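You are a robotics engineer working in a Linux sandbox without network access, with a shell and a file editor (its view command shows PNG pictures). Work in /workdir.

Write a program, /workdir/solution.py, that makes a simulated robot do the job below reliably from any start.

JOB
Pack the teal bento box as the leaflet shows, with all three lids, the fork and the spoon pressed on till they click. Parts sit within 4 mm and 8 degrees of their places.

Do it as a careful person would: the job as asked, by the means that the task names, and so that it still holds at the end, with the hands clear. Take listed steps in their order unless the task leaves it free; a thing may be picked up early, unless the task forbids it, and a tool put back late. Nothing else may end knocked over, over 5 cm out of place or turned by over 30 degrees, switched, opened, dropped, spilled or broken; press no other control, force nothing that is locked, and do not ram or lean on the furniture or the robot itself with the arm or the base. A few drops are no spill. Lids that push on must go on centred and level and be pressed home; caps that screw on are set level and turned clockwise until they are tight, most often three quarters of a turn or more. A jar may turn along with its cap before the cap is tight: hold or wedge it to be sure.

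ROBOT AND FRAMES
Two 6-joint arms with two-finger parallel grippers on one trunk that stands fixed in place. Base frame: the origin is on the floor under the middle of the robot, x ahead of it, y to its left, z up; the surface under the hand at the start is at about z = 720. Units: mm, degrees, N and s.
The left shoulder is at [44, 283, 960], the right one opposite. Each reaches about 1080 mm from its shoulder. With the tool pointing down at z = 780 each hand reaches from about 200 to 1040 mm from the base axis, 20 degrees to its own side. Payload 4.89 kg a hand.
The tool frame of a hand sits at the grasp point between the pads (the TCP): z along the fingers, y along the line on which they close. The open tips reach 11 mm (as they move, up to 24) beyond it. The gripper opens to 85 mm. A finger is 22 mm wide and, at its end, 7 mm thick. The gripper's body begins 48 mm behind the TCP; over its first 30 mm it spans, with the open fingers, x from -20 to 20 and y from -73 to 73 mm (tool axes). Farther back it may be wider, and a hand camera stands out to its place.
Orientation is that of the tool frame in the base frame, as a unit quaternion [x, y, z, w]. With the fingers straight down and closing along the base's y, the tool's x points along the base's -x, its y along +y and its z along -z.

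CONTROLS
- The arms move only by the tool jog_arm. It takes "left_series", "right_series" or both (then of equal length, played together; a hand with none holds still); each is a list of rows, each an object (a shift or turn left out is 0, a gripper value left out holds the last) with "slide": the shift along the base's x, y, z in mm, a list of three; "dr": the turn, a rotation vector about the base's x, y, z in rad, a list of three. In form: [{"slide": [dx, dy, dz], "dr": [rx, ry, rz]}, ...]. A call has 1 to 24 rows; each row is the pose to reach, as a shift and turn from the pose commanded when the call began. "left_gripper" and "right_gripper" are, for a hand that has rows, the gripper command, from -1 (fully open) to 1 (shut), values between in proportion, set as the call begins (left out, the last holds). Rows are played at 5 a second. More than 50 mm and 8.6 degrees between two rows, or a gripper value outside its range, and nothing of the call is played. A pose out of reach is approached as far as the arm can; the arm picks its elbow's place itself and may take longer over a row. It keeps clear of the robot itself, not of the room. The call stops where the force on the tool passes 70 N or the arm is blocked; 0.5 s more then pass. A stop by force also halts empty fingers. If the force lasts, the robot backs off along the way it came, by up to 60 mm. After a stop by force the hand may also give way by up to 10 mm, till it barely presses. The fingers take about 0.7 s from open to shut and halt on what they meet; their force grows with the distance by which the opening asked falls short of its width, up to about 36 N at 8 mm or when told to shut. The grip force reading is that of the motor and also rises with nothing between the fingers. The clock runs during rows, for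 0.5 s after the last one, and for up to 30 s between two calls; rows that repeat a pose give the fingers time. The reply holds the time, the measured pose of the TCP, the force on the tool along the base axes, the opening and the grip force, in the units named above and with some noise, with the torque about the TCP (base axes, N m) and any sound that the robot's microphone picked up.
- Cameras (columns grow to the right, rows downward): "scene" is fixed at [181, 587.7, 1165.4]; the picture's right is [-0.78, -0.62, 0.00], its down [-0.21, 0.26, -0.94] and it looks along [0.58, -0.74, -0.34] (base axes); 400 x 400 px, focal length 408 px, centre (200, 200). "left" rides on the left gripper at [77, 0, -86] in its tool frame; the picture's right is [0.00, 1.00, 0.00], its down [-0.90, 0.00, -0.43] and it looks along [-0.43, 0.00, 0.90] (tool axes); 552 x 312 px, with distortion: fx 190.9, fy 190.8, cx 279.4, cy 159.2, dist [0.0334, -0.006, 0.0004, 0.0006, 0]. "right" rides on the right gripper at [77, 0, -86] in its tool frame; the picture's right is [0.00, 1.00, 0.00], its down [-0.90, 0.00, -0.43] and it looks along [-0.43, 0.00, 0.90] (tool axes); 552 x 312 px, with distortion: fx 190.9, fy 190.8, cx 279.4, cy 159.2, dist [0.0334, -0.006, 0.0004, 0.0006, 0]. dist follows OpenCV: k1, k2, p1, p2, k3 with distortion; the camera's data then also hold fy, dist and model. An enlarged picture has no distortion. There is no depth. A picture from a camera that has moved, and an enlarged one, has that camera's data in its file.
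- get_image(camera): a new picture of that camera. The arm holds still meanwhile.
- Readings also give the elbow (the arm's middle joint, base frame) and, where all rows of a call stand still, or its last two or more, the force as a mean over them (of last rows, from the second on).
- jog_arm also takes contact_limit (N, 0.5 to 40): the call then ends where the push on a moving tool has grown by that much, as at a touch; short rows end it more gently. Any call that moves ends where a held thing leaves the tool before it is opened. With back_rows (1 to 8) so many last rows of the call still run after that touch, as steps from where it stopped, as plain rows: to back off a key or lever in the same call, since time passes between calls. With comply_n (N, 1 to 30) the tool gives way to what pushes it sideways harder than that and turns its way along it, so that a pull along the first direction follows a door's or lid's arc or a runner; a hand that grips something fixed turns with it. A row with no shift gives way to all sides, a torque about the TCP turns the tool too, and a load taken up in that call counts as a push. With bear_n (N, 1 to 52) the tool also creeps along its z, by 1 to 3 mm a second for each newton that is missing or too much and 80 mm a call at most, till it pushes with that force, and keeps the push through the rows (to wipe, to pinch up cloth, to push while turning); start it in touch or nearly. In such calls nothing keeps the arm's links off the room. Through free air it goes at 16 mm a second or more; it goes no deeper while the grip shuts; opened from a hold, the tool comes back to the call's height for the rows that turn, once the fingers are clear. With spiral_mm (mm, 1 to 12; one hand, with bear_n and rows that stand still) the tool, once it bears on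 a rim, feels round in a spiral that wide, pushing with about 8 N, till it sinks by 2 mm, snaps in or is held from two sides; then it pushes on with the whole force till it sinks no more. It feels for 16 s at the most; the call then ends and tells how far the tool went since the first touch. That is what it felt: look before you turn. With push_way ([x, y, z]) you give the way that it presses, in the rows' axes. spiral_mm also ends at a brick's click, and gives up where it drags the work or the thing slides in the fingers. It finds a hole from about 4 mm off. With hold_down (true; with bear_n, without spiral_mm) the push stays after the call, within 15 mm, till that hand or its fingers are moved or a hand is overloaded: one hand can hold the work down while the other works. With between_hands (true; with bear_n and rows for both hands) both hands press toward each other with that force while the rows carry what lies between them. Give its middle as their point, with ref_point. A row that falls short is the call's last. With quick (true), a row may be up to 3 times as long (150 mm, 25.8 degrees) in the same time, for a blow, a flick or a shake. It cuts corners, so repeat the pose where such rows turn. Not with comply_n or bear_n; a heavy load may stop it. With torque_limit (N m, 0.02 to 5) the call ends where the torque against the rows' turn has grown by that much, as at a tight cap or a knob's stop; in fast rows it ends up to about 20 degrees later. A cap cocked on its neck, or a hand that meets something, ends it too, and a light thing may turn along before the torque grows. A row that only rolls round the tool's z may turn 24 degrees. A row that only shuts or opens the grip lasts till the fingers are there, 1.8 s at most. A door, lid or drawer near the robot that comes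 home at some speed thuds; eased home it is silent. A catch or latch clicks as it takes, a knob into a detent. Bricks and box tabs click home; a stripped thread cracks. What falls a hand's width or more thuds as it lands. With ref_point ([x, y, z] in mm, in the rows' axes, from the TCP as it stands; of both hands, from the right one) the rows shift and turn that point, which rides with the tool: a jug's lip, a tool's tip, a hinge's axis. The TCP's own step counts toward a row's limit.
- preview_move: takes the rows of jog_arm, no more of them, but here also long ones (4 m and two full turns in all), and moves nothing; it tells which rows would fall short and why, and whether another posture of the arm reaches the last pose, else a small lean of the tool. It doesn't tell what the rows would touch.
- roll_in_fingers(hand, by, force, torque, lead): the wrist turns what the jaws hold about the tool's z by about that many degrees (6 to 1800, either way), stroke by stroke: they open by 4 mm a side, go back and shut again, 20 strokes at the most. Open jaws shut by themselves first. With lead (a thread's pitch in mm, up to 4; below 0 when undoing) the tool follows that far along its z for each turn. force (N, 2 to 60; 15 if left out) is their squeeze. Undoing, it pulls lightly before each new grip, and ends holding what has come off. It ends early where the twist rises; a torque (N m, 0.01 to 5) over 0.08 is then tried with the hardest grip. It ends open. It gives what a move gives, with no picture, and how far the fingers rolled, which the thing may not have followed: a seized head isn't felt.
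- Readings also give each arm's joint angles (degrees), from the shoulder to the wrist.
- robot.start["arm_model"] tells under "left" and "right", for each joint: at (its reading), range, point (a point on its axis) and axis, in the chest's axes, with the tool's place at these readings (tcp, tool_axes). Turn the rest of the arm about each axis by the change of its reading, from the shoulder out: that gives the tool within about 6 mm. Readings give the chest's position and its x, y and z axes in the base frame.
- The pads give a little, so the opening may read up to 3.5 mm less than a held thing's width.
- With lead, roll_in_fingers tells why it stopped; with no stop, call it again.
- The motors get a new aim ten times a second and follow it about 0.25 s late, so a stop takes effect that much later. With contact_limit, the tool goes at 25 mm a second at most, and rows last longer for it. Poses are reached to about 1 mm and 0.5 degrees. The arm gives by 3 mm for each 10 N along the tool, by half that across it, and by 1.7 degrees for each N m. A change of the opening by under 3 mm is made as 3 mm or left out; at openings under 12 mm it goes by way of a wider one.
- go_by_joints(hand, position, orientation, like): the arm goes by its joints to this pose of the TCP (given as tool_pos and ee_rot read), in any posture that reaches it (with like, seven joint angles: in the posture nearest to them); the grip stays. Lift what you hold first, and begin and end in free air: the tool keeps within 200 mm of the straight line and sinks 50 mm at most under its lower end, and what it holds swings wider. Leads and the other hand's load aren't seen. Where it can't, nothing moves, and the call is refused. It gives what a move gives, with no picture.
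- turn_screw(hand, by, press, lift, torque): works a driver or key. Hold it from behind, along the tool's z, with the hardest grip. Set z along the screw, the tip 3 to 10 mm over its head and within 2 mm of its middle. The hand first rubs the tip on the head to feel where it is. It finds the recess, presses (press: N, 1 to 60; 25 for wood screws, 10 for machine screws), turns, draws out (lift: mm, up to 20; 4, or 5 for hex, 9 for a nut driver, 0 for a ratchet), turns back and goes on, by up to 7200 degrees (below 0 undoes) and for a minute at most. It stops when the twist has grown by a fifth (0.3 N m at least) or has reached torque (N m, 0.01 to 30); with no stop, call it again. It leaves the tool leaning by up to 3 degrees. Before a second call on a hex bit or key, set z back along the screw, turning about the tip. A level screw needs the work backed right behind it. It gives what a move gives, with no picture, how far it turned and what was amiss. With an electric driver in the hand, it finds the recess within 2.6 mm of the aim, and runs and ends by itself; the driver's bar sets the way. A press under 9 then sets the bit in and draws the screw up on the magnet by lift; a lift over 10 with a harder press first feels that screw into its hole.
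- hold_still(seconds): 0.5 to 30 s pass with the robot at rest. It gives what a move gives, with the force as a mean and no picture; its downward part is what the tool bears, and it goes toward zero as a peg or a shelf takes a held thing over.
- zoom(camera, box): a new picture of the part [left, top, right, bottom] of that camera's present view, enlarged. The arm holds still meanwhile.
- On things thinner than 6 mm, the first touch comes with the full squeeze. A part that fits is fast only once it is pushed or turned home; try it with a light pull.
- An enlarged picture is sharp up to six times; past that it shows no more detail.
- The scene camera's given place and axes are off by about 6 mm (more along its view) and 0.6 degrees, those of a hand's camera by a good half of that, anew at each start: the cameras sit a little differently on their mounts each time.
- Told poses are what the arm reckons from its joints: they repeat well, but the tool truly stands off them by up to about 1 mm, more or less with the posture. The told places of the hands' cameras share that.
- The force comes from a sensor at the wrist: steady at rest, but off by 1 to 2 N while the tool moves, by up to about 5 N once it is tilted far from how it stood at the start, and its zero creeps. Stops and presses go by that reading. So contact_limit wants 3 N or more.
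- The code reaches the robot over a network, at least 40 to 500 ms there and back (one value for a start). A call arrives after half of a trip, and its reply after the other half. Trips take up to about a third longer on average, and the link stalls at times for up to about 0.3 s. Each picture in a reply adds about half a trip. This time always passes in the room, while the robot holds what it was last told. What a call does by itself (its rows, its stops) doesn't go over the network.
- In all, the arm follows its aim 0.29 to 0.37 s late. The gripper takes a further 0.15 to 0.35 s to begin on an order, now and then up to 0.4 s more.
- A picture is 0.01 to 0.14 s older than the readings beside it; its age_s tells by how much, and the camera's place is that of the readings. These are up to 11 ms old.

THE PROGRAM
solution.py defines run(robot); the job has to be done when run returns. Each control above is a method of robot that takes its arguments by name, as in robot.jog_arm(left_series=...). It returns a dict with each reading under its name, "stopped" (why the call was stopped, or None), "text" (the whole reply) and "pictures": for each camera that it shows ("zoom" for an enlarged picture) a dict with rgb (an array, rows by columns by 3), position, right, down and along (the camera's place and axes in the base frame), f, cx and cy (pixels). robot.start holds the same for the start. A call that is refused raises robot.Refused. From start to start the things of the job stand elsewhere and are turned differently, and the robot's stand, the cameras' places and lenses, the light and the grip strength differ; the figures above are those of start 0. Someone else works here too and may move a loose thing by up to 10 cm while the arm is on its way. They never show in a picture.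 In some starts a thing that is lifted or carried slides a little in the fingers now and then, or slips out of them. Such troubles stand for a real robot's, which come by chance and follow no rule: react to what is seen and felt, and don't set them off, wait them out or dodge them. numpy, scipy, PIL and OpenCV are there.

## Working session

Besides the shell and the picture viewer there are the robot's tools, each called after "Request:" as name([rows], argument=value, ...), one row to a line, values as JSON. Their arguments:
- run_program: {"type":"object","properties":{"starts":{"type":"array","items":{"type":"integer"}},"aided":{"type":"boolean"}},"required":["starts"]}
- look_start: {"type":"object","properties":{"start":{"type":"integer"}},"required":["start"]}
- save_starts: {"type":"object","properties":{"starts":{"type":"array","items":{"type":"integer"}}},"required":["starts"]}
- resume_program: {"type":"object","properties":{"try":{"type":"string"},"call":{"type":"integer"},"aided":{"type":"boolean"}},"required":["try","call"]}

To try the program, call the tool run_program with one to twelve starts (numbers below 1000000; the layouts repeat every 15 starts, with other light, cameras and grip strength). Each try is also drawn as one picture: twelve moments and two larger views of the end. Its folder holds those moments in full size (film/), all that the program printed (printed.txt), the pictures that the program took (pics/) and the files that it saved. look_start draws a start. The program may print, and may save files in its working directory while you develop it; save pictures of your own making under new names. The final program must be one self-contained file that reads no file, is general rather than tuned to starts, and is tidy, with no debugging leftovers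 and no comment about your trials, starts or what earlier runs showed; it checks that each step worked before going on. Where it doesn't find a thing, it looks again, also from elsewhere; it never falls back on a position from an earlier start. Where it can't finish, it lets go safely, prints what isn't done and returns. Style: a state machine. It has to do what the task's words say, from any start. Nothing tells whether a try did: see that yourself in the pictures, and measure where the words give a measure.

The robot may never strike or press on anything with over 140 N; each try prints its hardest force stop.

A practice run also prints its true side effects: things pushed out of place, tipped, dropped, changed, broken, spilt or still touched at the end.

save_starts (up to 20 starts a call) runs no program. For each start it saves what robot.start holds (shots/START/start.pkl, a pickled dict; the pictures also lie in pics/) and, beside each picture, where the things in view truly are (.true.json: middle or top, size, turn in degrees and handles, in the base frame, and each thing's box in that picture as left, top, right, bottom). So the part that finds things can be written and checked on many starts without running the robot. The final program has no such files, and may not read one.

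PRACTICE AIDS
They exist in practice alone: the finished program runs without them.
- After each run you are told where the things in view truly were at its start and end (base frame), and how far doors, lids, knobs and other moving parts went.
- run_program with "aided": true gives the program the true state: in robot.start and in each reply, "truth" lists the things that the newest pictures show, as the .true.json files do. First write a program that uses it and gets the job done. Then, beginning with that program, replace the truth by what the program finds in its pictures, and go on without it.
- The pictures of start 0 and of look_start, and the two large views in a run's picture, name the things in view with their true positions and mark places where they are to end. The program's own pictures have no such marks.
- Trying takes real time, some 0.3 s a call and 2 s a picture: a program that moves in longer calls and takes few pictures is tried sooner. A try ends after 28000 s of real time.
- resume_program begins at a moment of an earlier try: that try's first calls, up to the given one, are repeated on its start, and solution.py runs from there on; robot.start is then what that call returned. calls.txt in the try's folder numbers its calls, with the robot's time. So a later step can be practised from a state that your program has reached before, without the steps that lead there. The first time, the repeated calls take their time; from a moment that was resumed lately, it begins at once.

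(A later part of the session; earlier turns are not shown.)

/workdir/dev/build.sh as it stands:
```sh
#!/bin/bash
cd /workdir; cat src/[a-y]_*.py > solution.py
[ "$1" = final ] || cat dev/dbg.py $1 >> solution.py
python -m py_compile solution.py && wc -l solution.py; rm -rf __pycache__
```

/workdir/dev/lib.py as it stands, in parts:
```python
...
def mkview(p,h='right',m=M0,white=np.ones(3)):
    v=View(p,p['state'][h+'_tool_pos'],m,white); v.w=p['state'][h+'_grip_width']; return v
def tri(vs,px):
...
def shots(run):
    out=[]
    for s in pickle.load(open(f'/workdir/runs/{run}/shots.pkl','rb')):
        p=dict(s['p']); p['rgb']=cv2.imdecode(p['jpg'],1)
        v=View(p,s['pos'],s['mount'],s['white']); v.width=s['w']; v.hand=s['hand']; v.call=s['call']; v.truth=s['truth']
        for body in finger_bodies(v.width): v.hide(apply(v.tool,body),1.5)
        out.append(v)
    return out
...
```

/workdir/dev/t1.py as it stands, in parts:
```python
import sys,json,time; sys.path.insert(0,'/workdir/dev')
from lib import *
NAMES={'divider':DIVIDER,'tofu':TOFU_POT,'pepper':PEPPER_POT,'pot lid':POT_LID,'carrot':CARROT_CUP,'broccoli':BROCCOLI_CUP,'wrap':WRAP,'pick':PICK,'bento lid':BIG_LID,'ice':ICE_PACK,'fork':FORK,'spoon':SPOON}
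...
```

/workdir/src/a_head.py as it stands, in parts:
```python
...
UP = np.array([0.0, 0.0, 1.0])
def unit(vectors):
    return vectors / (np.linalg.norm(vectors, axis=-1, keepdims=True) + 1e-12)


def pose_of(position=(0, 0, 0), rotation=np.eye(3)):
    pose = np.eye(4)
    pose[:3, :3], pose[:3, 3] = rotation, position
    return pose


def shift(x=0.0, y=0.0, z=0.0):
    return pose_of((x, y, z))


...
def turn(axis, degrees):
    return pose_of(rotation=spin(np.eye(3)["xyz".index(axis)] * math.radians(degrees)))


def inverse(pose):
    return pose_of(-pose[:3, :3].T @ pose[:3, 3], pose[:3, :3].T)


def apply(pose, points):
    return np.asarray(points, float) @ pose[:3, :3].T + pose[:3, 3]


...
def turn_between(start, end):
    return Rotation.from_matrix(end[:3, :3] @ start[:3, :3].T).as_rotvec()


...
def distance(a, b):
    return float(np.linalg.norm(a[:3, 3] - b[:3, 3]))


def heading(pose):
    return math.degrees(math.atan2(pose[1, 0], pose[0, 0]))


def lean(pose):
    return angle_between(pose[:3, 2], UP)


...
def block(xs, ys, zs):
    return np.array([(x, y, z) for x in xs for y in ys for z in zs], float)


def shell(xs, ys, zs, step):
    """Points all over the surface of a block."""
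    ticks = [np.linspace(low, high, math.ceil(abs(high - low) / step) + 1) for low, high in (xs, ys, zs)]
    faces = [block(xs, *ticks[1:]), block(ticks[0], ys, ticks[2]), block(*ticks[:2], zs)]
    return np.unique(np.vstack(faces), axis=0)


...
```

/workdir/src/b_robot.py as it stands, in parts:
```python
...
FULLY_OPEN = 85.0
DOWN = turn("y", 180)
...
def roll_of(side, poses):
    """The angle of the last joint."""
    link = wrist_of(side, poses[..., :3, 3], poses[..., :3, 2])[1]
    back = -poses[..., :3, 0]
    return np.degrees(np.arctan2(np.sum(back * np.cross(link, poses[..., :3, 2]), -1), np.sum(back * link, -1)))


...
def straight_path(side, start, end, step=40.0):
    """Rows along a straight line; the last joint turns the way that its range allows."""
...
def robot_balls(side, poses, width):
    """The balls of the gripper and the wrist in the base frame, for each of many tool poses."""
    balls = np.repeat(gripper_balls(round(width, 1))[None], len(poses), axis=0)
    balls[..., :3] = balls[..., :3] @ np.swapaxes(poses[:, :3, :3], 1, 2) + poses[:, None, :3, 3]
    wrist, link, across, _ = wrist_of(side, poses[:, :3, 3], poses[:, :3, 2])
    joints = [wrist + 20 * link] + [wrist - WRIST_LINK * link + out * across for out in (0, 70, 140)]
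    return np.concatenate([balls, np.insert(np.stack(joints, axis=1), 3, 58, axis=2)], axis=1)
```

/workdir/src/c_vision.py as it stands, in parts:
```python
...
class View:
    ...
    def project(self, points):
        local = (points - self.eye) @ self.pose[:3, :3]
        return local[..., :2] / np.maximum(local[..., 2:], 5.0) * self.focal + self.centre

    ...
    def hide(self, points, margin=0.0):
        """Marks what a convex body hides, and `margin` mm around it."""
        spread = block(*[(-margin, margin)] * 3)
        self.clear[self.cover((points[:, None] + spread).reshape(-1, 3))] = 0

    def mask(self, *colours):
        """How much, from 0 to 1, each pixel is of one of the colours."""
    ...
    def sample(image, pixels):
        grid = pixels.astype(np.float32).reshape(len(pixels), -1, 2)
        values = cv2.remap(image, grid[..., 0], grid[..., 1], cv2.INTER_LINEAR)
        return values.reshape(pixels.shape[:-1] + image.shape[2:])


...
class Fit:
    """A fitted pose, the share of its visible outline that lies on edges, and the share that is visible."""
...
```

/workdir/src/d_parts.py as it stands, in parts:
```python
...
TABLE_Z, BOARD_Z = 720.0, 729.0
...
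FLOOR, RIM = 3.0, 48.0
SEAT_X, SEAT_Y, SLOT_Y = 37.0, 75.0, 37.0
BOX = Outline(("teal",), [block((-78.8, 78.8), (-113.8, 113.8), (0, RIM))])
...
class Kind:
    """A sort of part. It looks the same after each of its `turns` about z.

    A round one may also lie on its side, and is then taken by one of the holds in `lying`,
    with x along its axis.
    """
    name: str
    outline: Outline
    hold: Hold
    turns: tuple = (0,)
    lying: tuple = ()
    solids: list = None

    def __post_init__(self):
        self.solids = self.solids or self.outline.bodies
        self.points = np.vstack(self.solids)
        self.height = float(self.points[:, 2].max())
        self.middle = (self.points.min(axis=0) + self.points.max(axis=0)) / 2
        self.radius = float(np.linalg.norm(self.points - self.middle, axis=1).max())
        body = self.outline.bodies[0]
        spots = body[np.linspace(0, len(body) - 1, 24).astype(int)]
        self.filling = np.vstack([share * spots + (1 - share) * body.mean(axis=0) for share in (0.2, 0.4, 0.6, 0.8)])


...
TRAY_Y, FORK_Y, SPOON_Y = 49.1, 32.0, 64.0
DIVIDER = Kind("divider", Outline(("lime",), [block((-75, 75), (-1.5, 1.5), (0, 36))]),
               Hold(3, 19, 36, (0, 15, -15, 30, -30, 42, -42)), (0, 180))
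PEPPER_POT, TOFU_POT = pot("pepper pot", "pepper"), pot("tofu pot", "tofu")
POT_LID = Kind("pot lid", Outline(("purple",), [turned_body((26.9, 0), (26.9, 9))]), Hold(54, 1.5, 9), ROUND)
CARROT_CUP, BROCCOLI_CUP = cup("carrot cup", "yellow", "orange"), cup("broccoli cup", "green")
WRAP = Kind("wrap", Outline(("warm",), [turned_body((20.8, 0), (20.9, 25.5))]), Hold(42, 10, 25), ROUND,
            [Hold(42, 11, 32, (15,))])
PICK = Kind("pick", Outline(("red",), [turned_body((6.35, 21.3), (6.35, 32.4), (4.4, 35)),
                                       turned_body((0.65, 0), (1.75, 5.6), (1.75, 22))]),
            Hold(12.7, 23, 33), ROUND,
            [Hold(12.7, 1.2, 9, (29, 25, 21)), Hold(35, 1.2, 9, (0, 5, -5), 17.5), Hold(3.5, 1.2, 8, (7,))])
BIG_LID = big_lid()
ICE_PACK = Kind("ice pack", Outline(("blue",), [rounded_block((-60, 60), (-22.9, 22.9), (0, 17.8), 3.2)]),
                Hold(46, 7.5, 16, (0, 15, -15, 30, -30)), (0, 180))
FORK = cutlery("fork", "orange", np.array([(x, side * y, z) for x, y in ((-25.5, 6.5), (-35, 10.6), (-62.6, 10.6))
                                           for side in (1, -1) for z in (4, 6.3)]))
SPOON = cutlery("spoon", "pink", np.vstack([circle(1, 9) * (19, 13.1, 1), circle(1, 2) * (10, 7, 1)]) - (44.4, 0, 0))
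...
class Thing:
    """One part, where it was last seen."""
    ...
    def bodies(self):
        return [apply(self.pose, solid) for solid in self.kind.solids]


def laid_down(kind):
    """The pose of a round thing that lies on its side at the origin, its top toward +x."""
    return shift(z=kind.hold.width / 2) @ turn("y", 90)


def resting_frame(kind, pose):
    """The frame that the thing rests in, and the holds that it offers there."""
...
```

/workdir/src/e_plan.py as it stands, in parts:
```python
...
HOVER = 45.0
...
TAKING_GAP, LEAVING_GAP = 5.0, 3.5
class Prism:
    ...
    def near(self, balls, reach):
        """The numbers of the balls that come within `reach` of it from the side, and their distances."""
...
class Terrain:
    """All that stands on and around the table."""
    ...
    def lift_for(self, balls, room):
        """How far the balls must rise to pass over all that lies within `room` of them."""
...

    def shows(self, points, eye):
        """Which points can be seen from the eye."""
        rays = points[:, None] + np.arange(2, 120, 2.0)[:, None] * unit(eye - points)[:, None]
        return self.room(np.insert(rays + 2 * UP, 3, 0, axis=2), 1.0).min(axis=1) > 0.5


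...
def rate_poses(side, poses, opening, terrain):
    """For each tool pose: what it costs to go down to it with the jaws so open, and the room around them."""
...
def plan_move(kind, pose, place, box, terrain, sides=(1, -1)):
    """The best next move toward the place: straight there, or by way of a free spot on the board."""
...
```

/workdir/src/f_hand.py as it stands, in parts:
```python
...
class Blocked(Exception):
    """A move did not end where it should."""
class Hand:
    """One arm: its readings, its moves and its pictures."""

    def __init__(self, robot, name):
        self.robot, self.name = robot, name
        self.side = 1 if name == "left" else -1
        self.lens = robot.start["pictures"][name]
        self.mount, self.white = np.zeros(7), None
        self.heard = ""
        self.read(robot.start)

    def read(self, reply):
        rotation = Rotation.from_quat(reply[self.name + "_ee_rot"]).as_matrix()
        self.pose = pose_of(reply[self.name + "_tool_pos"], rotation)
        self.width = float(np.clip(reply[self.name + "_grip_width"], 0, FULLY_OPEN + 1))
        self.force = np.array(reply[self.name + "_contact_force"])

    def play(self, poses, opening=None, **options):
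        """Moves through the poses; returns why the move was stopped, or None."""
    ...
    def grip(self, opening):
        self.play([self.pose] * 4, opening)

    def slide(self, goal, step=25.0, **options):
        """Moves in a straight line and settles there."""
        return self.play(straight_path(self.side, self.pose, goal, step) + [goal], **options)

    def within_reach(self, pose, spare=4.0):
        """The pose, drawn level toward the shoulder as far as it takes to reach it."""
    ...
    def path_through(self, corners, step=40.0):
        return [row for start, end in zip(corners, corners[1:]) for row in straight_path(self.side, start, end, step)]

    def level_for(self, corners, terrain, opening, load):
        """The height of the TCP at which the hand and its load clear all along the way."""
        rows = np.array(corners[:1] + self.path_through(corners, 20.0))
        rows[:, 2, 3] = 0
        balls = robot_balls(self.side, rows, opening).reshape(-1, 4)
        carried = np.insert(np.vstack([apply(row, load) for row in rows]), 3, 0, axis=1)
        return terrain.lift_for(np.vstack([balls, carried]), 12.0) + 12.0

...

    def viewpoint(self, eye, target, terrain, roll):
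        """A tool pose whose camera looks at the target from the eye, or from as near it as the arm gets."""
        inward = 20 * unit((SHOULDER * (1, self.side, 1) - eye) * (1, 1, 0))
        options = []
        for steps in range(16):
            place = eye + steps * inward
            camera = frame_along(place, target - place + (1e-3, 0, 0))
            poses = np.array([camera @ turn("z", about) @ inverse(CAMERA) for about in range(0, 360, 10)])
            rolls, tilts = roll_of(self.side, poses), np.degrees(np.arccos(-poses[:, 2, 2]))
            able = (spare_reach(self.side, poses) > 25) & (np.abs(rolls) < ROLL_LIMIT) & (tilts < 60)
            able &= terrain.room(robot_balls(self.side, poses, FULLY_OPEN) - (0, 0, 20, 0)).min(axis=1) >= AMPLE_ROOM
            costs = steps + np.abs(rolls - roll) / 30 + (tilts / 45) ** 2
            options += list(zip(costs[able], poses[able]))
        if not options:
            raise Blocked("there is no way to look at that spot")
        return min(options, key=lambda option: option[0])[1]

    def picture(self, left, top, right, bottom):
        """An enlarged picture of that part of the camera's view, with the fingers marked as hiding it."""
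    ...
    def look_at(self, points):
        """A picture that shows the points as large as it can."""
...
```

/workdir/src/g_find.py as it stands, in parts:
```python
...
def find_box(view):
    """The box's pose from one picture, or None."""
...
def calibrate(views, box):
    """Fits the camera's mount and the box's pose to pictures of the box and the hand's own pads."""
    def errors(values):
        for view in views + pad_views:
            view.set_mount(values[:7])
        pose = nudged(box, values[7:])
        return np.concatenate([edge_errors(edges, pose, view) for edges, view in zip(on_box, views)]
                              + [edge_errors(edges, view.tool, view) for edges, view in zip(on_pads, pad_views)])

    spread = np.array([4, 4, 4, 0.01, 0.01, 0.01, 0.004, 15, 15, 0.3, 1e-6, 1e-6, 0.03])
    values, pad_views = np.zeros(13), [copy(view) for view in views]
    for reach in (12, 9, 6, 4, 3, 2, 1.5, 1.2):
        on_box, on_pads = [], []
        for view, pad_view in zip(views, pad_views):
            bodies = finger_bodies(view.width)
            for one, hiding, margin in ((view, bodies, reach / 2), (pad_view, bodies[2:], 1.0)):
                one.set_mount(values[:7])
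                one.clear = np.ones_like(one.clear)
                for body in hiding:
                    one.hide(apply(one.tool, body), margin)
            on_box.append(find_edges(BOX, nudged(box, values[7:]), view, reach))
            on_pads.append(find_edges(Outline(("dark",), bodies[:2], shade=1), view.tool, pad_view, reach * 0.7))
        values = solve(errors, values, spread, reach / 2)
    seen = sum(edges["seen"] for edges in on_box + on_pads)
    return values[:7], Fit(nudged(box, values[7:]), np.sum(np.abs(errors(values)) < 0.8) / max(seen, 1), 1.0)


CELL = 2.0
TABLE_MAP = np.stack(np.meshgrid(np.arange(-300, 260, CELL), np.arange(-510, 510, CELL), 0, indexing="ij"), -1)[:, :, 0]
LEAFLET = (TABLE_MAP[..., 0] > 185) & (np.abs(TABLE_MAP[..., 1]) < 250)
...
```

```bash
cd /workdir && python - <<'E'
s=open('src/g_find.py').read()
s=s[:s.index('\nCELL = 2.0')]
s+='''
def plainest(*fits):
    """The first of the fits that matches about as well as any."""
    return next(one for one in fits if one.match >= max(other.match for other in fits) - 0.07)


def levelled(kind, pose, levels):
    """The pose, set down flat on the nearest of the levels."""
    frame = resting_frame(kind, pose)[0]
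    middle = apply(inverse(frame) @ pose, kind.middle)
    flat = shift(*apply(pose, kind.middle)) @ turn("z", heading(frame)) @ shift(*-middle)
    flat[2, 3] = min(levels, key=lambda level: abs(level - flat[2, 3]))
    return flat @ inverse(frame) @ pose


def measure(kind, pose, views, terrain, levels, reach=8.0):
    """Fits a thing near the pose: flat on one of the levels, unless it plainly lies otherwise."""
    free = fit(kind.outline, pose, views, (reach, reach, 6, 10, 10, 10), reach, terrain)
    flat = fit(kind.outline, levelled(kind, free.pose, levels), views, (3, 3, 0, 0, 0, 4), 3, terrain)
    return plainest(flat, free)


def measure_held(kind, held, view):
    """Fits a thing between the pads, where it may have slid or swung; poses are in the tool frame."""
    fits = [fit(kind.outline, view.tool @ held, [view], spread, reach, axes=view.tool[:3, :3]) for spread, reach in
            (((0.5, 0.1, 0.2, 0, 0, 0), 2), ((3, 0.1, 3, 0, 0, 0), 6), ((4, 0.3, 4, 1, 10, 1), 8),
             ((10, 0.3, 10, 1, 25, 1), 18))]
    best = plainest(*fits)
    return Fit(inverse(view.tool) @ best.pose, best.match, best.shown)


def colour_share(kind, pose, views, terrain):
    """The share of the thing's visible inside that has its colours, in the view that shows most of them."""
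    points = apply(pose, kind.filling)
    shares = [0.0]
    for view in views:
        pixels = view.project(points)
        seen = (view.sample(view.clear, pixels) > 0.99) & terrain.shows(points, view.eye)
        if seen.mean() > 0.3:
            shares.append(float(view.sample(view.mask(*kind.outline.colours), pixels)[seen].mean()))
    return max(shares)


CELL = 2.0


def footprint(bodies, shape, origin):
    """The cells that the bodies cover, seen from above, in a map that begins at `origin`."""
    cells = np.zeros(shape, np.uint8)
    for body in bodies:
        corners = np.round(16 * (body[:, :2] - origin)[:, ::-1] / CELL).astype(np.int32)
        cv2.fillConvexPoly(cells, cv2.convexHull(corners), 1, shift=4)
    return cells


def widened(cells, margin):
    return cv2.dilate(cells, np.ones((2 * margin + 1,) * 2, np.uint8))


@cache
def stencils(kind, lying):
    """The poses in which a thing may rest about the origin, each with a filter that answers to it."""
    rest = (laid_down(kind) if lying else np.eye(4)) @ shift(*(-kind.middle * (1, 1, lying)))
    half = math.ceil(kind.radius / CELL) + 5
    found = []
    for about in range(0, 360 if lying else min(360 // len(kind.turns), 180), 15 if lying else 6):
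        pose = turn("z", about) @ rest
        inside = footprint([apply(pose, body) for body in kind.outline.bodies], (2 * half + 1,) * 2, -half * CELL)
        ring = widened(inside, 4) - inside
        found.append((pose, (inside / inside.sum() - 0.6 * ring / ring.sum()).astype(np.float32)))
    return found


class TableMap:
    """The table seen from above, put together from several views."""

    def __init__(self, views, box, things):
        self.views, self.box, self.things = views, box, list(things)
        xs, ys = np.arange(-280, 260, CELL), np.arange(-480, 480, CELL)
        cells = block(xs, ys, (0,)).reshape(len(xs), len(ys), 3)
        self.origin = cells[0, 0, :2].copy()
        self.leaflet = (cells[..., 0] > 185) & (np.abs(cells[..., 1]) < 250)
        self.ground = apply(box, cells)
        heights = Terrain(box, things).height(self.ground).astype(np.float32)
        self.ground[..., 2] = cv2.medianBlur(cv2.morphologyEx(heights, cv2.MORPH_OPEN, np.ones((8, 8))), 3)

    def cells_of(self, bodies):
        return footprint([apply(inverse(self.box), body) for body in bodies], self.leaflet.shape, self.origin)

    def colour(self, colours, height):
        """How much of the colours lies at that height over each cell, known things and the leaflet aside."""
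        total, weight = 0.0, 0.01
        for view in self.views:
            pixels = view.project(self.ground + height * UP)
            clear = view.sample(view.clear, pixels)
            total, weight = total + clear * view.sample(view.mask(*colours), pixels), weight + clear
        colour = total / weight * ~self.leaflet
        for thing in self.things:
            cells = self.cells_of(thing.bodies())
            if np.sum(colour * cells) > 0.2 * cells.sum():
                colour *= 1 - widened(cells, 2)
        return colour

    def likely_poses(self, kind, lying, count):
        poses, filters = zip(*stencils(kind, lying))
        colour = self.colour(kind.outline.colours, apply(poses[0], kind.outline.bodies[0])[:, 2].mean())
        scores = np.array([cv2.filter2D(colour, -1, one, borderType=cv2.BORDER_CONSTANT) for one in filters])
        best, found = scores.max(axis=0), []
        while len(found) < count and best.max() > 0.15:
            cell = np.unravel_index(np.argmax(best), best.shape)
            rest = poses[np.argmax(scores[:, cell[0], cell[1]])]
            found.append(pose_of(self.ground[cell], self.box[:3, :3]) @ rest)
            best[widened(self.cells_of([apply(found[-1], kind.points)]), 6) > 0] = 0
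        return found

    def confirm(self, kind, pose, terrain):
        """The best fit of a thing at the pose, either way round; None unless outline and colour agree."""
        views = [view for view in self.views
                 if view.sample(view.clear, view.project(apply(pose, kind.filling))).mean() > 0.3]
        if not views:
            return None
        middle = shift(*apply(pose, kind.middle))
        lopsided = len(kind.turns) == 1 or lean(pose) > 55
        starts = [middle @ turn("z", about) @ inverse(middle) @ pose for about in (0, 180)[:1 + lopsided]]
        best = max((fit(kind.outline, start, views, (8, 8, 5, 6, 6, 8), 8, terrain) for start in starts),
                   key=lambda one: one.match)
        return best if best.match > 0.45 and colour_share(kind, best.pose, views, terrain) > 0.65 else None

    def find(self, kind, count):
        """Adds up to `count` things of the kind to the known things."""
        terrain = Terrain(self.box, [thing for thing in self.things if thing.packed])
        for lying in ((True, False) if kind is PICK else (False, True) if kind.lying else (False,)):
            fits = [self.confirm(kind, pose, terrain) for pose in self.likely_poses(kind, lying, count + 2)]
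            for one in sorted(filter(None, fits), key=lambda one: -one.match):
                thing = Thing(kind, one.pose)
                if count and all(np.linalg.norm(thing.middle - other.middle) > 12 for other in self.things):
                    self.things.append(thing)
                    count -= 1
            if not count:
                break
'''
open('src/g_find.py','w').write(s)

s=open('src/e_plan.py').read()
s=s.replace('''    def shows(self, points, eye):''','''    def height(self, points):
        """The height of the highest thing under or over each point."""
        flat = np.asfortranarray(np.insert(points.reshape(-1, 3), 3, 0, axis=1))
        heights = np.full(len(flat), -np.inf)
        for prism in self.prisms:
            index, gaps = prism.near(flat, 0.0)
            heights[index[gaps < 0]] = np.maximum(heights[index[gaps < 0]], prism.top)
        return heights.reshape(points.shape[:-1])

    def shows(self, points, eye):''')
open('src/e_plan.py','w').write(s)

s=open('src/d_parts.py').read()
s=s.replace('''    solids: list = None

''','''    solids: list = None
    squeeze: float = 10.0

''')
s=s.replace('''        self.filling = ''','''        self.shell = shell(*zip(self.points.min(axis=0), self.points.max(axis=0)), 15)
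        self.filling = ''')
open('src/d_parts.py','w').write(s)

s=open('src/f_hand.py').read()
s=s.replace('''        self.heard = ""
''','''        self.heard = ""
        self.load = np.zeros((0, 3))
''')
s=s.replace('''    """One arm: its readings, its moves and its pictures."""''','''    """One arm: its readings, its moves and its pictures. `load` holds points on what it carries."""''')
a=s.index('    def level_for'); b=s.index('    def viewpoint')
s=s[:a]+'''    def level_for(self, corners, terrain, opening):
        """The height of the TCP at which the hand and its load clear all along the way, seen or not."""
        rows = np.array(corners[:1] + self.path_through(corners, 20.0))
        rows[:, 2, 3] = 0
        carried = np.insert(np.vstack([apply(row, self.load) for row in rows]), 3, 0, axis=1)
        balls = np.vstack([robot_balls(self.side, rows, opening).reshape(-1, 4), carried])
        return max(terrain.lift_for(balls, 12.0), BOARD_Z + 36 - np.min(balls[:, 2] - balls[:, 3])) + 12.0

    def above(self, pose, terrain, opening):
        """The pose, raised clear of all around it."""
        level = self.level_for([pose], terrain, opening)
        return self.within_reach(shift(z=max(level - pose[2, 3], 25)) @ pose)

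    def travel(self, goal, terrain, opening=None):
        """Goes up, across and down to the goal."""
        routes = []
        for back in (0, 70, 140):
            detour = [shift(x=-back) @ self.pose, shift(x=-back) @ goal] if back else []
            corners = [self.pose] + detour + [goal]
            level = self.level_for(corners, terrain, max(self.width, opening or 0))
            routes.append((max(level, self.pose[2, 3], goal[2, 3]) + back / 10, level, corners))
        _, level, corners = min(routes, key=lambda route: route[0])
        high = [self.within_reach(shift(z=max(level - corner[2, 3], 0)) @ corner) for corner in corners]
        rows = []
        for leg in ([self.pose, high[0]], high, [high[-1], goal]):
            if distance(leg[0], leg[-1]) > 2 or leg is high:
                rows += [self.within_reach(row, 1.0) for row in self.path_through(leg) + [leg[-1]]]
        stopped = self.play(rows + [goal], opening)
        if stopped or distance(self.pose, goal) > 5:
            raise Blocked(stopped or "the hand fell short of its goal")

    def feel_down(self, goal):
        """Goes down to the goal, unless it touches something; returns how far above the goal it ended."""
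        self.play(straight_path(self.side, self.pose, goal, 5.0) + [goal], contact_limit=6)
        return self.pose[2, 3] - goal[2, 3]

    def push_down(self, goal, force):
        """Pushes slowly to the goal and on against it with that force; returns how far above the goal it ended."""
        beyond = shift(z=-0.35 * force - 4) @ goal
        step = max(0.8, distance(self.pose, beyond) / 22.5)
        self.play(straight_path(self.side, self.pose, beyond, step)[:24], contact_limit=force)
        return self.pose[2, 3] - goal[2, 3]

    def rise(self, height):
        stopped = self.slide(self.within_reach(shift(z=height) @ self.pose), 20.0)
        if stopped:
            raise Blocked(stopped)

'''+s[b:]
open('src/f_hand.py','w').write(s)
E
cat > src/h_task.py <<'E'


# ---------------------------------------------------------------------------------------------
# The job
# ---------------------------------------------------------------------------------------------

@dataclass(eq=False)
class Step:
    """One part's place, given in the frame of the box or of the part of the `base` step.

    The part meets its seat `entry` mm above its place and goes home under `force` N. If it is
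    still high then, the shut fingers press on the `spots`.
    """
    name: str
    kind: Kind
    offset: np.ndarray
    entry: float
    force: float
    base: "Step" = None
    spots: tuple = ()
    clicks: bool = False
    thing: Thing = None
    tries: int = 0


def leaflet_steps():
    """The steps in the leaflet's order. The back of the box is +x, and its left is +y."""
    def seated(name, kind, x, y):
        return Step(name, kind, shift(x * SEAT_X, y * SEAT_Y, FLOOR), 5, 8)

    dividers = [Step(name + " divider", DIVIDER, shift(0, y * SLOT_Y, FLOOR), RIM - FLOOR, 12, spots=[(0, 0, 36)])
                for name, y in (("right", -1), ("left", 1))]
    pots = [seated("pepper pot", PEPPER_POT, 1, -1), seated("tofu pot", TOFU_POT, -1, -1)]
    lids = [Step(one.name + "'s lid", POT_LID, shift(z=21.3), 7, 30, one, [(0, 0, 9)], True) for one in pots]
    cups = [seated("carrot cup", CARROT_CUP, 1, 0), seated("broccoli cup", BROCCOLI_CUP, -1, 0)]
    wraps = [seated("back wrap", WRAP, 1, 1), seated("front wrap", WRAP, -1, 1)]
    picks = [Step(one.name + "'s pick", PICK, shift(z=4.2), 21, 10, one, [(0, 0, 35)]) for one in wraps]
    lid = Step("big lid", BIG_LID, shift(z=40) @ turn("z", 90), 8, 36, None, [(0, 0, 35)], True)
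    ice = Step("ice pack", ICE_PACK, shift(0, -TRAY_Y, 11), 6, 8, lid)
    cutlery = [Step(kind.name, kind, shift(-1, y, 15), 10, 30, lid, [(14, 0, 9)], True)
               for kind, y in ((FORK, FORK_Y), (SPOON, SPOON_Y))]
    return dividers + pots + lids + cups + wraps + picks + [lid, ice] + cutlery


SEARCH_ORDER = (BIG_LID, ICE_PACK, POT_LID, SPOON, CARROT_CUP, BROCCOLI_CUP, FORK, PEPPER_POT, TOFU_POT, DIVIDER,
                WRAP, PICK)
SURVEY_TARGETS = ((70, 110), (50, 340), (-160, 340), (-160, 110))
SURVEY_EYES = ((0, 0, 390), (-120, 60, 330), (40, -110, 330), (-60, -40, 460))
MOST_TRIES, MOST_TROUBLES = 8, 40


class Packer:
    """The state machine. Each state is a method that returns the next state, or None at the end."""

    def __init__(self, robot):
        self.robot = robot
        self.hands = {side: Hand(robot, name) for side, name in ((1, "left"), (-1, "right"))}
        self.hand = self.hands[-1]
        self.steps, self.things = leaflet_steps(), []
        self.step = self.thing = self.move = self.held = self.place = None
        self.misses = self.troubles = 0

    def run(self):
        state = self.seek_box
        while state is not None:
            try:
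                state = state()
            except (Blocked, self.robot.Refused) as trouble:
                print("Trouble:", trouble)
                self.troubles += 1
                state = self.recover if self.troubles < MOST_TROUBLES else None
        undone = [step.name for step in self.steps if step.thing is None]
        print("Not done: " + ", ".join(undone) if undone else "The box is packed.")

    # What the states share

    def terrain(self, *without):
        return Terrain(self.hand.box, [thing for thing in self.things if thing not in without])

    def base_of(self, step):
        return step.base.thing.pose if step.base else self.hand.box

    def levels(self, *more):
        """The heights that things are known to rest on: the table, the board and the cutlery rests."""
        return [self.hand.box[2, 3] + level for level in (TABLE_Z - BOARD_Z, 0, 8)] + list(more)

    def park(self):
        home = shift(430, 450 * self.hand.side, 1030) @ DOWN
        if distance(self.hand.pose, home) > 20:
            self.hand.travel(home, self.terrain())

    def use(self, side):
        """Makes that side's hand the working one, with the other out of its way."""
        if side != self.hand.side:
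            self.park()
            self.hand = self.hands[side]

    def look_twice(self, tool, points, terrain, opening=None, order=(45, 0)):
        """Pictures of the points from two places over the tool pose, one of them set back from it."""
        views = []
        for back in order:
            aside = shift(*(-back * unit(tool[:3, 0] * (1, 1, 0)) + back / 3 * UP)) @ tool
            self.hand.travel(self.hand.above(aside, terrain, opening or self.hand.width), terrain, opening)
            views.append(self.hand.look_at(np.vstack([points, apply(self.hand.pose, self.hand.load)])))
        return views

    # The states

    def seek_box(self):
        for hand in self.hands.values():
            hand.slide(shift(430, 450 * hand.side, 1030) @ DOWN, 40, opening=FULLY_OPEN)
        for x, y in product((640, 520, 740), (-80, 150, -300)):
            self.hand.slide(self.hand.within_reach(shift(x, y, 1080) @ DOWN, 20), 40)
            box = find_box(self.hand.picture(60, 60, 500, 309))
            if box is not None:
                for hand in self.hands.values():
                    hand.box = box
                return self.calibrate_cameras
        print("The teal box is not in sight.")
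        return None

    def calibrate_cameras(self):
        for side in (-1, 1):
            self.use(side)
            hand, terrain, views = self.hand, self.terrain(), []
            for (x, y, z), roll, opening in (((-90, 0, 290), 0, 85), ((0, 90, 300), -80, 70), ((-60, 30, 420), 0, 55),
                                             ((-40, -60, 290), 80, 40), ((30, 20, 330), 155, 25)):
                eye = hand.box[:3, 3] + (x, y * side, z)
                hand.travel(hand.viewpoint(eye, hand.box[:3, 3] + 40 * UP, terrain, roll * side), terrain, opening)
                views.append(hand.picture(130, 80, 430, 250))
            mount, found = calibrate(views, hand.box)
            if found.match < 0.6:
                raise Blocked("the box's outline does not fit the pictures")
            hand.mount, hand.box = mount, found.pose
        return self.survey

    def survey(self):
        """Looks over the whole table for the loose parts; after a miss, from other places."""
        views = []
        for side in (self.hand.side, -self.hand.side):
            self.use(side)
            hand, terrain = self.hand, self.terrain()
            for x, y in SURVEY_TARGETS:
                target = apply(hand.box, (x, y * side, 0))
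                eye = target + np.multiply(SURVEY_EYES[self.misses % len(SURVEY_EYES)], (1, side, 1))
                hand.travel(hand.viewpoint(eye, target, terrain, roll_of(side, hand.pose)), terrain, FULLY_OPEN)
                views.append(hand.picture(135, 78, 425, 242))
        table = TableMap(views, self.hand.box, [thing for thing in self.things if thing.packed])
        for kind in SEARCH_ORDER:
            count = sum(step.kind is kind and step.thing is None for step in self.steps)
            if count:
                table.find(kind, count)
        self.things = table.things
        return self.choose

    def choose(self):
        """Takes the next step in hand, and picks the part, the hand and the grasp for it."""
        step = self.step = next((step for step in self.steps if step.thing is None), None)
        if step is None or step.tries >= MOST_TRIES:
            return self.finish
        loose = [thing for thing in self.things if thing.kind is step.kind and not thing.packed]
        place = self.base_of(step) @ step.offset
        plans = [(plan_move(step.kind, thing.pose, place, self.hand.box, self.terrain(thing)), thing) for thing in loose]
        plans = [plan for plan in plans if plan[0] is not None]
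        step.tries += 1
        if not plans:
            self.misses += 1
            return self.survey
        self.move, self.thing = min(plans, key=lambda plan: plan[0].cost)
        self.use(self.move.side)
        return self.sight

    def sight(self):
        """Measures the part from close by."""
        thing, move = self.thing, self.move
        views = self.look_twice(thing.pose @ move.grasp, apply(thing.pose, 1.2 * thing.kind.shell), self.terrain(),
                                min(move.width + 36, FULLY_OPEN))
        terrain = self.terrain(thing)
        found = measure(thing.kind, thing.pose, views, terrain, self.levels())
        if found.match < 0.5 or colour_share(thing.kind, found.pose, views[1:], terrain) < 0.5:
            return self.survey
        before, thing.pose = thing.pose @ move.grasp, found.pose
        cost, room = rate_poses(move.side, np.array([before, thing.pose @ move.grasp]), move.width + TAKING_GAP, terrain)
        move.room = room[1]
        return self.grasp if cost[1] < cost[0] + 6 else self.choose

    def grasp(self):
        hand, thing, move = self.hand, self.thing, self.move
        tool = thing.pose @ move.grasp
        opening = min(max(move.width + TAKING_GAP + move.room, 14), FULLY_OPEN)
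        hand.travel(hand.above(tool, self.terrain(), opening), self.terrain(), opening)
        if hand.feel_down(tool) > 2.5:
            raise Blocked("the fingers met something on their way down")
        hand.grip(move.width - thing.kind.squeeze)
        if not move.width - 5 < hand.width < move.width + 3:
            raise Blocked("the fingers did not close on the " + thing.kind.name)
        self.held = inverse(hand.pose) @ thing.pose
        self.held[1, 3] = inverse(move.grasp)[1, 3]
        hand.load = apply(self.held, thing.kind.shell)
        return self.carry

    def carry(self):
        """Brings the part over its place, and measures both it and what it goes onto."""
        hand, thing, move, step = self.hand, self.thing, self.move, self.step
        terrain = self.terrain(thing)
        views = self.look_twice(move.place @ inverse(self.held), apply(move.place, 1.5 * thing.kind.shell), terrain)
        found = measure_held(thing.kind, self.held, views[-1])
        if found.match < 0.4:
            raise Blocked("the " + thing.kind.name + " is not seen between the fingers")
        self.held, self.place = found.pose, move.place
        if not move.staged:
            for view in views:
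                for solid in thing.kind.solids:
                    view.hide(apply(view.tool @ self.held, solid), 2.0)
            base = step.base.thing if step.base else None
            was = self.base_of(step)
            found = fit(base.kind.outline if base else BOX, was, views, (1.5, 1.5, 0, 0, 0, 0.3), 3, self.terrain(thing, base))
            if found.match > 0.5:
                self.place = found.pose @ inverse(was) @ move.place
        return self.set_down

    def set_down(self):
        """Lowers the part into its seat and pushes it home."""
        hand, step, terrain = self.hand, self.step, self.terrain(self.thing)
        tool = self.place @ inverse(self.held)
        entry, force = (0, 5) if self.move.staged else (step.entry, step.force)
        hand.travel(hand.above(tool, terrain, hand.width), terrain)
        hand.heard = ""
        if hand.feel_down(shift(z=entry + 3) @ tool) > 2:
            raise Blocked("the " + step.kind.name + " met something on its way down")
        hand.push_down(tool, force)
        return self.release

    def release(self):
        hand, thing = self.hand, self.thing
        thing.pose = hand.pose @ self.held
        room = rate_poses(hand.side, hand.pose[None], self.move.width + LEAVING_GAP, self.terrain(thing))[1][0]
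        hand.grip(min(max(self.move.width + LEAVING_GAP + max(room, 0), 14), FULLY_OPEN))
        hand.load, self.held = np.zeros((0, 3)), None
        hand.rise(HOVER)
        return self.check

    def check(self):
        """Measures the part where it was let go."""
        hand, thing, step = self.hand, self.thing, self.step
        views = self.look_twice(shift(z=-HOVER) @ hand.pose, apply(self.place, 1.2 * thing.kind.shell), self.terrain(),
                                min(self.move.width + 36, FULLY_OPEN), (0, 45))
        found = measure(thing.kind, self.place, views, self.terrain(thing), self.levels(self.place[2, 3]))
        if found.match < 0.5:
            return self.survey
        thing.pose = found.pose
        if not self.move.staged and distance(thing.pose, self.place) < 3 and lean(thing.pose) < 5:
            step.thing, thing.packed = thing, True
        return self.choose

    def recover(self):
        """Lets go of what the hand may hold, draws it back and takes stock again."""
        hand = self.hand
        if hand.box is None:
            return self.seek_box
        hand.load, self.held = np.zeros((0, 3)), None
        hand.grip(min(hand.width + 8, FULLY_OPEN))
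        hand.rise(HOVER)
        return self.survey if all(hand.mount.any() for hand in self.hands.values()) else self.calibrate_cameras

    def finish(self):
        self.park()
        return None


def run(robot):
    Packer(robot).run()
E
python - <<'E'
s=open('/workdir/src/f_hand.py').read()
s=s.replace("self.mount, self.white = np.zeros(7), None","self.mount, self.white, self.box = np.zeros(7), None, None")
open('/workdir/src/f_hand.py','w').write(s)
E
cat > dev/dbg.py <<'E'


# ---- development only ----
import pickle as _pk, re as _re, time as _time
_shots=[]; _fits=[]; _log=open('log.txt','w'); _S={}
def _p(*a):
    print('%4d'%_S['r'].n,*a,file=_log,flush=True)
_picture=Hand.picture
class _Spy:
    def __init__(s,r): s._r=r; s.start=r.start; s.Refused=r.Refused; s.last=r.start; s.n=0; s.truth={}; _S['r']=s
    def __getattr__(s,k):
        f=getattr(s._r,k)
        def g(**kw):
            s.last=r=f(**kw); s.n+=1
            if k!='zoom':
                h='left' if 'left_series' in kw else 'right'
                extra=[l for l in r['text'].split('\n') if l and not _re.match(r'(t:|left_|right_|chest|truth)',l)]
                if extra or 'contact_limit' in kw or 'bear_n' in kw or len(kw.get(h+'_series',()))==4:
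                    _p('    ',h[0],{a:b for a,b in kw.items() if 'series' not in a and 'gripper' not in a},np.array(r[h+'_tool_pos']),'F',np.array(r[h+'_contact_force']),'w',r[h+'_grip_width'],r[h+'_grasp_force'],' | '.join(extra)[:300])
            return r
        return g
def _pic(self,*b):
    v=_picture(self,*b); p=dict(self.robot.last['pictures']['zoom'])
    p['jpg']=cv2.imencode('.png',np.asarray(p.pop('rgb')))[1]
    v.no=len(_shots)
    _shots.append(dict(p=p,pos=v.tool[:3,3].copy(),mount=self.mount.copy(),white=self.white,w=self.width,hand=self.name,call=self.robot.n,truth=self.robot.last.get('truth')))
    return v
Hand.picture=_pic
_kinds={k:v for k,v in list(globals().items()) if isinstance(v,Kind)}
def _oname(o): return next((k for k,v in _kinds.items() if v.outline is o),'BOX')
def _desc(a,b):
    return '%s rot %s'%(b[:3,3]-a[:3,3],np.degrees(turn_between(a,b)))
_fit=fit
def fit(outline,pose,views,spread,reach,*a,**k):
    r=_fit(outline,pose,views,spread,reach,*a,**k)
    if _S.get('state') not in ('survey','seek_box'):
        _fits.append(dict(kind=_oname(outline),start=pose,pose=r.pose,views=[v.no for v in views],match=r.match,state=_S.get('state'),step=_S.get('step')))
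        _p('     fit#%d'%(len(_fits)-1),_oname(outline),[v.no for v in views],'m %.2f sh %.2f'%(r.match,r.shown),r.pose[:3,3],'lean %.1f'%lean(r.pose),'d',_desc(pose,r.pose))
    return r
def _wrap(name):
    f=getattr(Packer,name)
    def g(self):
        _S['state']=name; _S['step']=self.step.name if self.step else ''; t=_time.process_time()
        if name not in('choose',): _p(name)
        try: nxt=f(self)
        except Exception as e:
            _p('  !!',repr(e)); raise
        finally:
            if _time.process_time()-t>4: _p('  cpu %.0fs'%(_time.process_time()-t))
        if name=='choose' and self.step and nxt==self.sight:
            m=self.move; _p('=====',self.step.name,'try',self.step.tries,'LR'[m.side<0],'cost %.1f'%m.cost,'staged'*m.staged,'w',m.width,'room %.1f'%m.room,'tilt %.0f %.0f'%(lean(self.thing.pose@m.grasp@DOWN),lean(m.place@m.grasp@DOWN)),self.thing.middle)
        if name=='survey': _p('  found',[(t.kind.name[:6],*t.middle.round().astype(int).tolist()) for t in self.things if not t.packed])
        if name=='calibrate_cameras':
            for h in self.hands.values(): _p(h.name,h.mount[:3],np.degrees(h.mount[3:6]),100*h.mount[6:],h.box[:3,3],heading(h.box))
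        if name=='carry': _p('  place',self.place[:3,3])
        if name=='release': _p('  left at',_desc(self.place,self.thing.pose))
        if name=='check': _p('  checked',_desc(self.place,self.thing.pose),self.thing.packed)
        if _S.get('stop') and _S['stop'](self,name): return None
        return nxt
    g.__name__=name; setattr(Packer,name,g)
for _n in ('seek_box calibrate_cameras survey choose sight grasp carry set_down release press check recover finish inspect make_room put_back').split():
    if hasattr(Packer,_n): _wrap(_n)
_run=run
def run(robot):
    np.set_printoptions(precision=1,suppress=True,linewidth=200)
    try: _run(_Spy(robot))
    finally: _pk.dump(_shots,open('shots.pkl','wb')); _pk.dump(_fits,open('fits.pkl','wb')); _log.close()
E
cat > dev/t4.py <<'E'
import sys,time; sys.path.insert(0,'/workdir/dev')
from lib import *
from t1 import NAMES
for run in sys.argv[1:]:
  V=shots(run); vs=[V[i] for i in (6,7,8,9,15,16,17,18)]
  T={}
  for v in V:
    for t in v.truth or []: T[(t['name'],tuple(t.get('centre',())))]=t
  f=[t for t in T.values() if 'fork' in t['name']][0]
  B=shift(f['centre'][0]+100,f['centre'][1]+276,729)
  t0=time.time(); M=TableMap(vs,B,[])
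  for k in SEARCH_ORDER: M.find(k,sum(s.kind is k for s in leaflet_steps()))
  o=[]
  for th in M.things:
    tr=np.array([t['centre'] for t in T.values() if any(k is th.kind and nm in t['name'] for nm,k in NAMES.items())])
    o.append('%s %.0f'%(th.kind.name,np.linalg.norm(th.middle-tr,axis=1).min()))
  print(len(o),'%.0fs'%(time.time()-t0),', '.join(o))
E
python dev/t4.py 014_start0 014_start9 014_start14
cat > dev/x_stop.py <<'E'
_S['stop']=lambda self,name: self.troubles>=2 or (self.step is not None and self.step.tries>=3)
E
dev/build.sh dev/x_stop.py
```

```text
16 4s big lid 1, ice pack 1, pot lid 1, pot lid 1, spoon 1, carrot cup 1, broccoli cup 1, fork 1, pepper pot 1, tofu pot 5, divider 1, divider 2, wrap 2, wrap 1, pick 1, pick 1
16 3s big lid 1, ice pack 2, pot lid 2, pot lid 1, spoon 2, carrot cup 0, broccoli cup 1, fork 1, pepper pot 1, tofu pot 1, divider 1, divider 9, wrap 1, wrap 1, pick 1, pick 1
16 3s big lid 0, ice pack 0, pot lid 4, pot lid 1, spoon 0, carrot cup 1, broccoli cup 1, fork 6, pepper pot 1, tofu pot 1, divider 2, divider 1, wrap 1, wrap 2, pick 1, pick 2
1439 solution.py
```

Request:
run_program(starts=[0], aided=true)

```text
start 0: the program ran to its end; ended at 220 s after 100 calls; force stops 0; side effects: none; picture: runs/015_start0/film.png
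truly, at the start (base frame, mm): green box divider middle [817.0, 215.0, 747.0], turned -90.0 degrees; green box divider middle [817.0, 180.0, 747.0], turned -90.0 degrees; tofu spread pot middle [937.0, 151.0, 739.0], turned 167.0 degrees; pepper spread pot middle [895.0, 61.0, 743.0], turned -179.0 degrees; green broccoli cup middle [699.0, 211.0, 747.0], turned -168.0 degrees; yellow carrot cup middle [817.0, -12.0, 747.0], turned -21.0 degrees; pinwheel wrap middle [652.0, 137.0, 742.0], turned 86.0 degrees; red food pick middle [606.0, -187.0, 735.0], turned 97.0 degrees; pinwheel wrap middle [631.0, 55.0, 742.0], turned 63.0 degrees; red food pick middle [699.0, 17.0, 735.0], turned 34.0 degrees; blue ice pack middle [664.0, -265.0, 738.0], turned -104.0 degrees; purple pot lid middle [795.0, 101.0, 734.0], turned -39.0 degrees; purple pot lid middle [622.0, -41.0, 734.0], turned -10.0 degrees; green bento lid middle [825.0, -448.0, 746.0], turned 83.0 degrees; orange lunch fork middle [697.0, -456.0, 741.0], turned -90.0 degrees; pink lunch spoon middle [637.0, -456.0, 741.0], turned -90.0 degrees
truly, at the end (base frame, mm): green box divider middle [817.0, 215.0, 747.0], turned -90.0 degrees; green box divider middle [815.0, -233.0, 761.0], turned 0.0 degrees; tofu spread pot middle [937.0, 151.0, 739.0], turned 167.0 degrees; pepper spread pot middle [895.0, 61.0, 743.0], turned -179.0 degrees; green broccoli cup middle [699.0, 211.0, 747.0], turned -168.0 degrees; yellow carrot cup middle [817.0, -12.0, 747.0], turned -21.0 degrees; pinwheel wrap middle [652.0, 137.0, 742.0], turned 86.0 degrees; red food pick middle [606.0, -185.0, 735.0], turned 97.0 degrees; pinwheel wrap middle [631.0, 55.0, 742.0], turned 63.0 degrees; red food pick middle [700.0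, 18.0, 735.0], turned 34.0 degrees; blue ice pack middle [664.0, -265.0, 738.0], turned -104.0 degrees; purple pot lid middle [795.0, 101.0, 734.0], turned -39.0 degrees; purple pot lid middle [622.0, -41.0, 734.0], turned -10.0 degrees; green bento lid middle [825.0, -448.0, 746.0], turned 83.0 degrees; orange lunch fork middle [697.0, -456.0, 741.0], turned -90.0 degrees; pink lunch spoon middle [637.0, -456.0, 741.0], turned -90.0 degrees
Trouble: stopped in row 4 (right hand): the held thing left the tool; the commanded pose is now the measured one
Not done: right divider, left divider, pepper pot, tofu pot, pepper pot's lid, tofu pot's lid, carrot cup, broccoli cup, back wrap, front wrap, back wrap's pick, front wrap's pick, big lid, ice pack, fork, spoon
```

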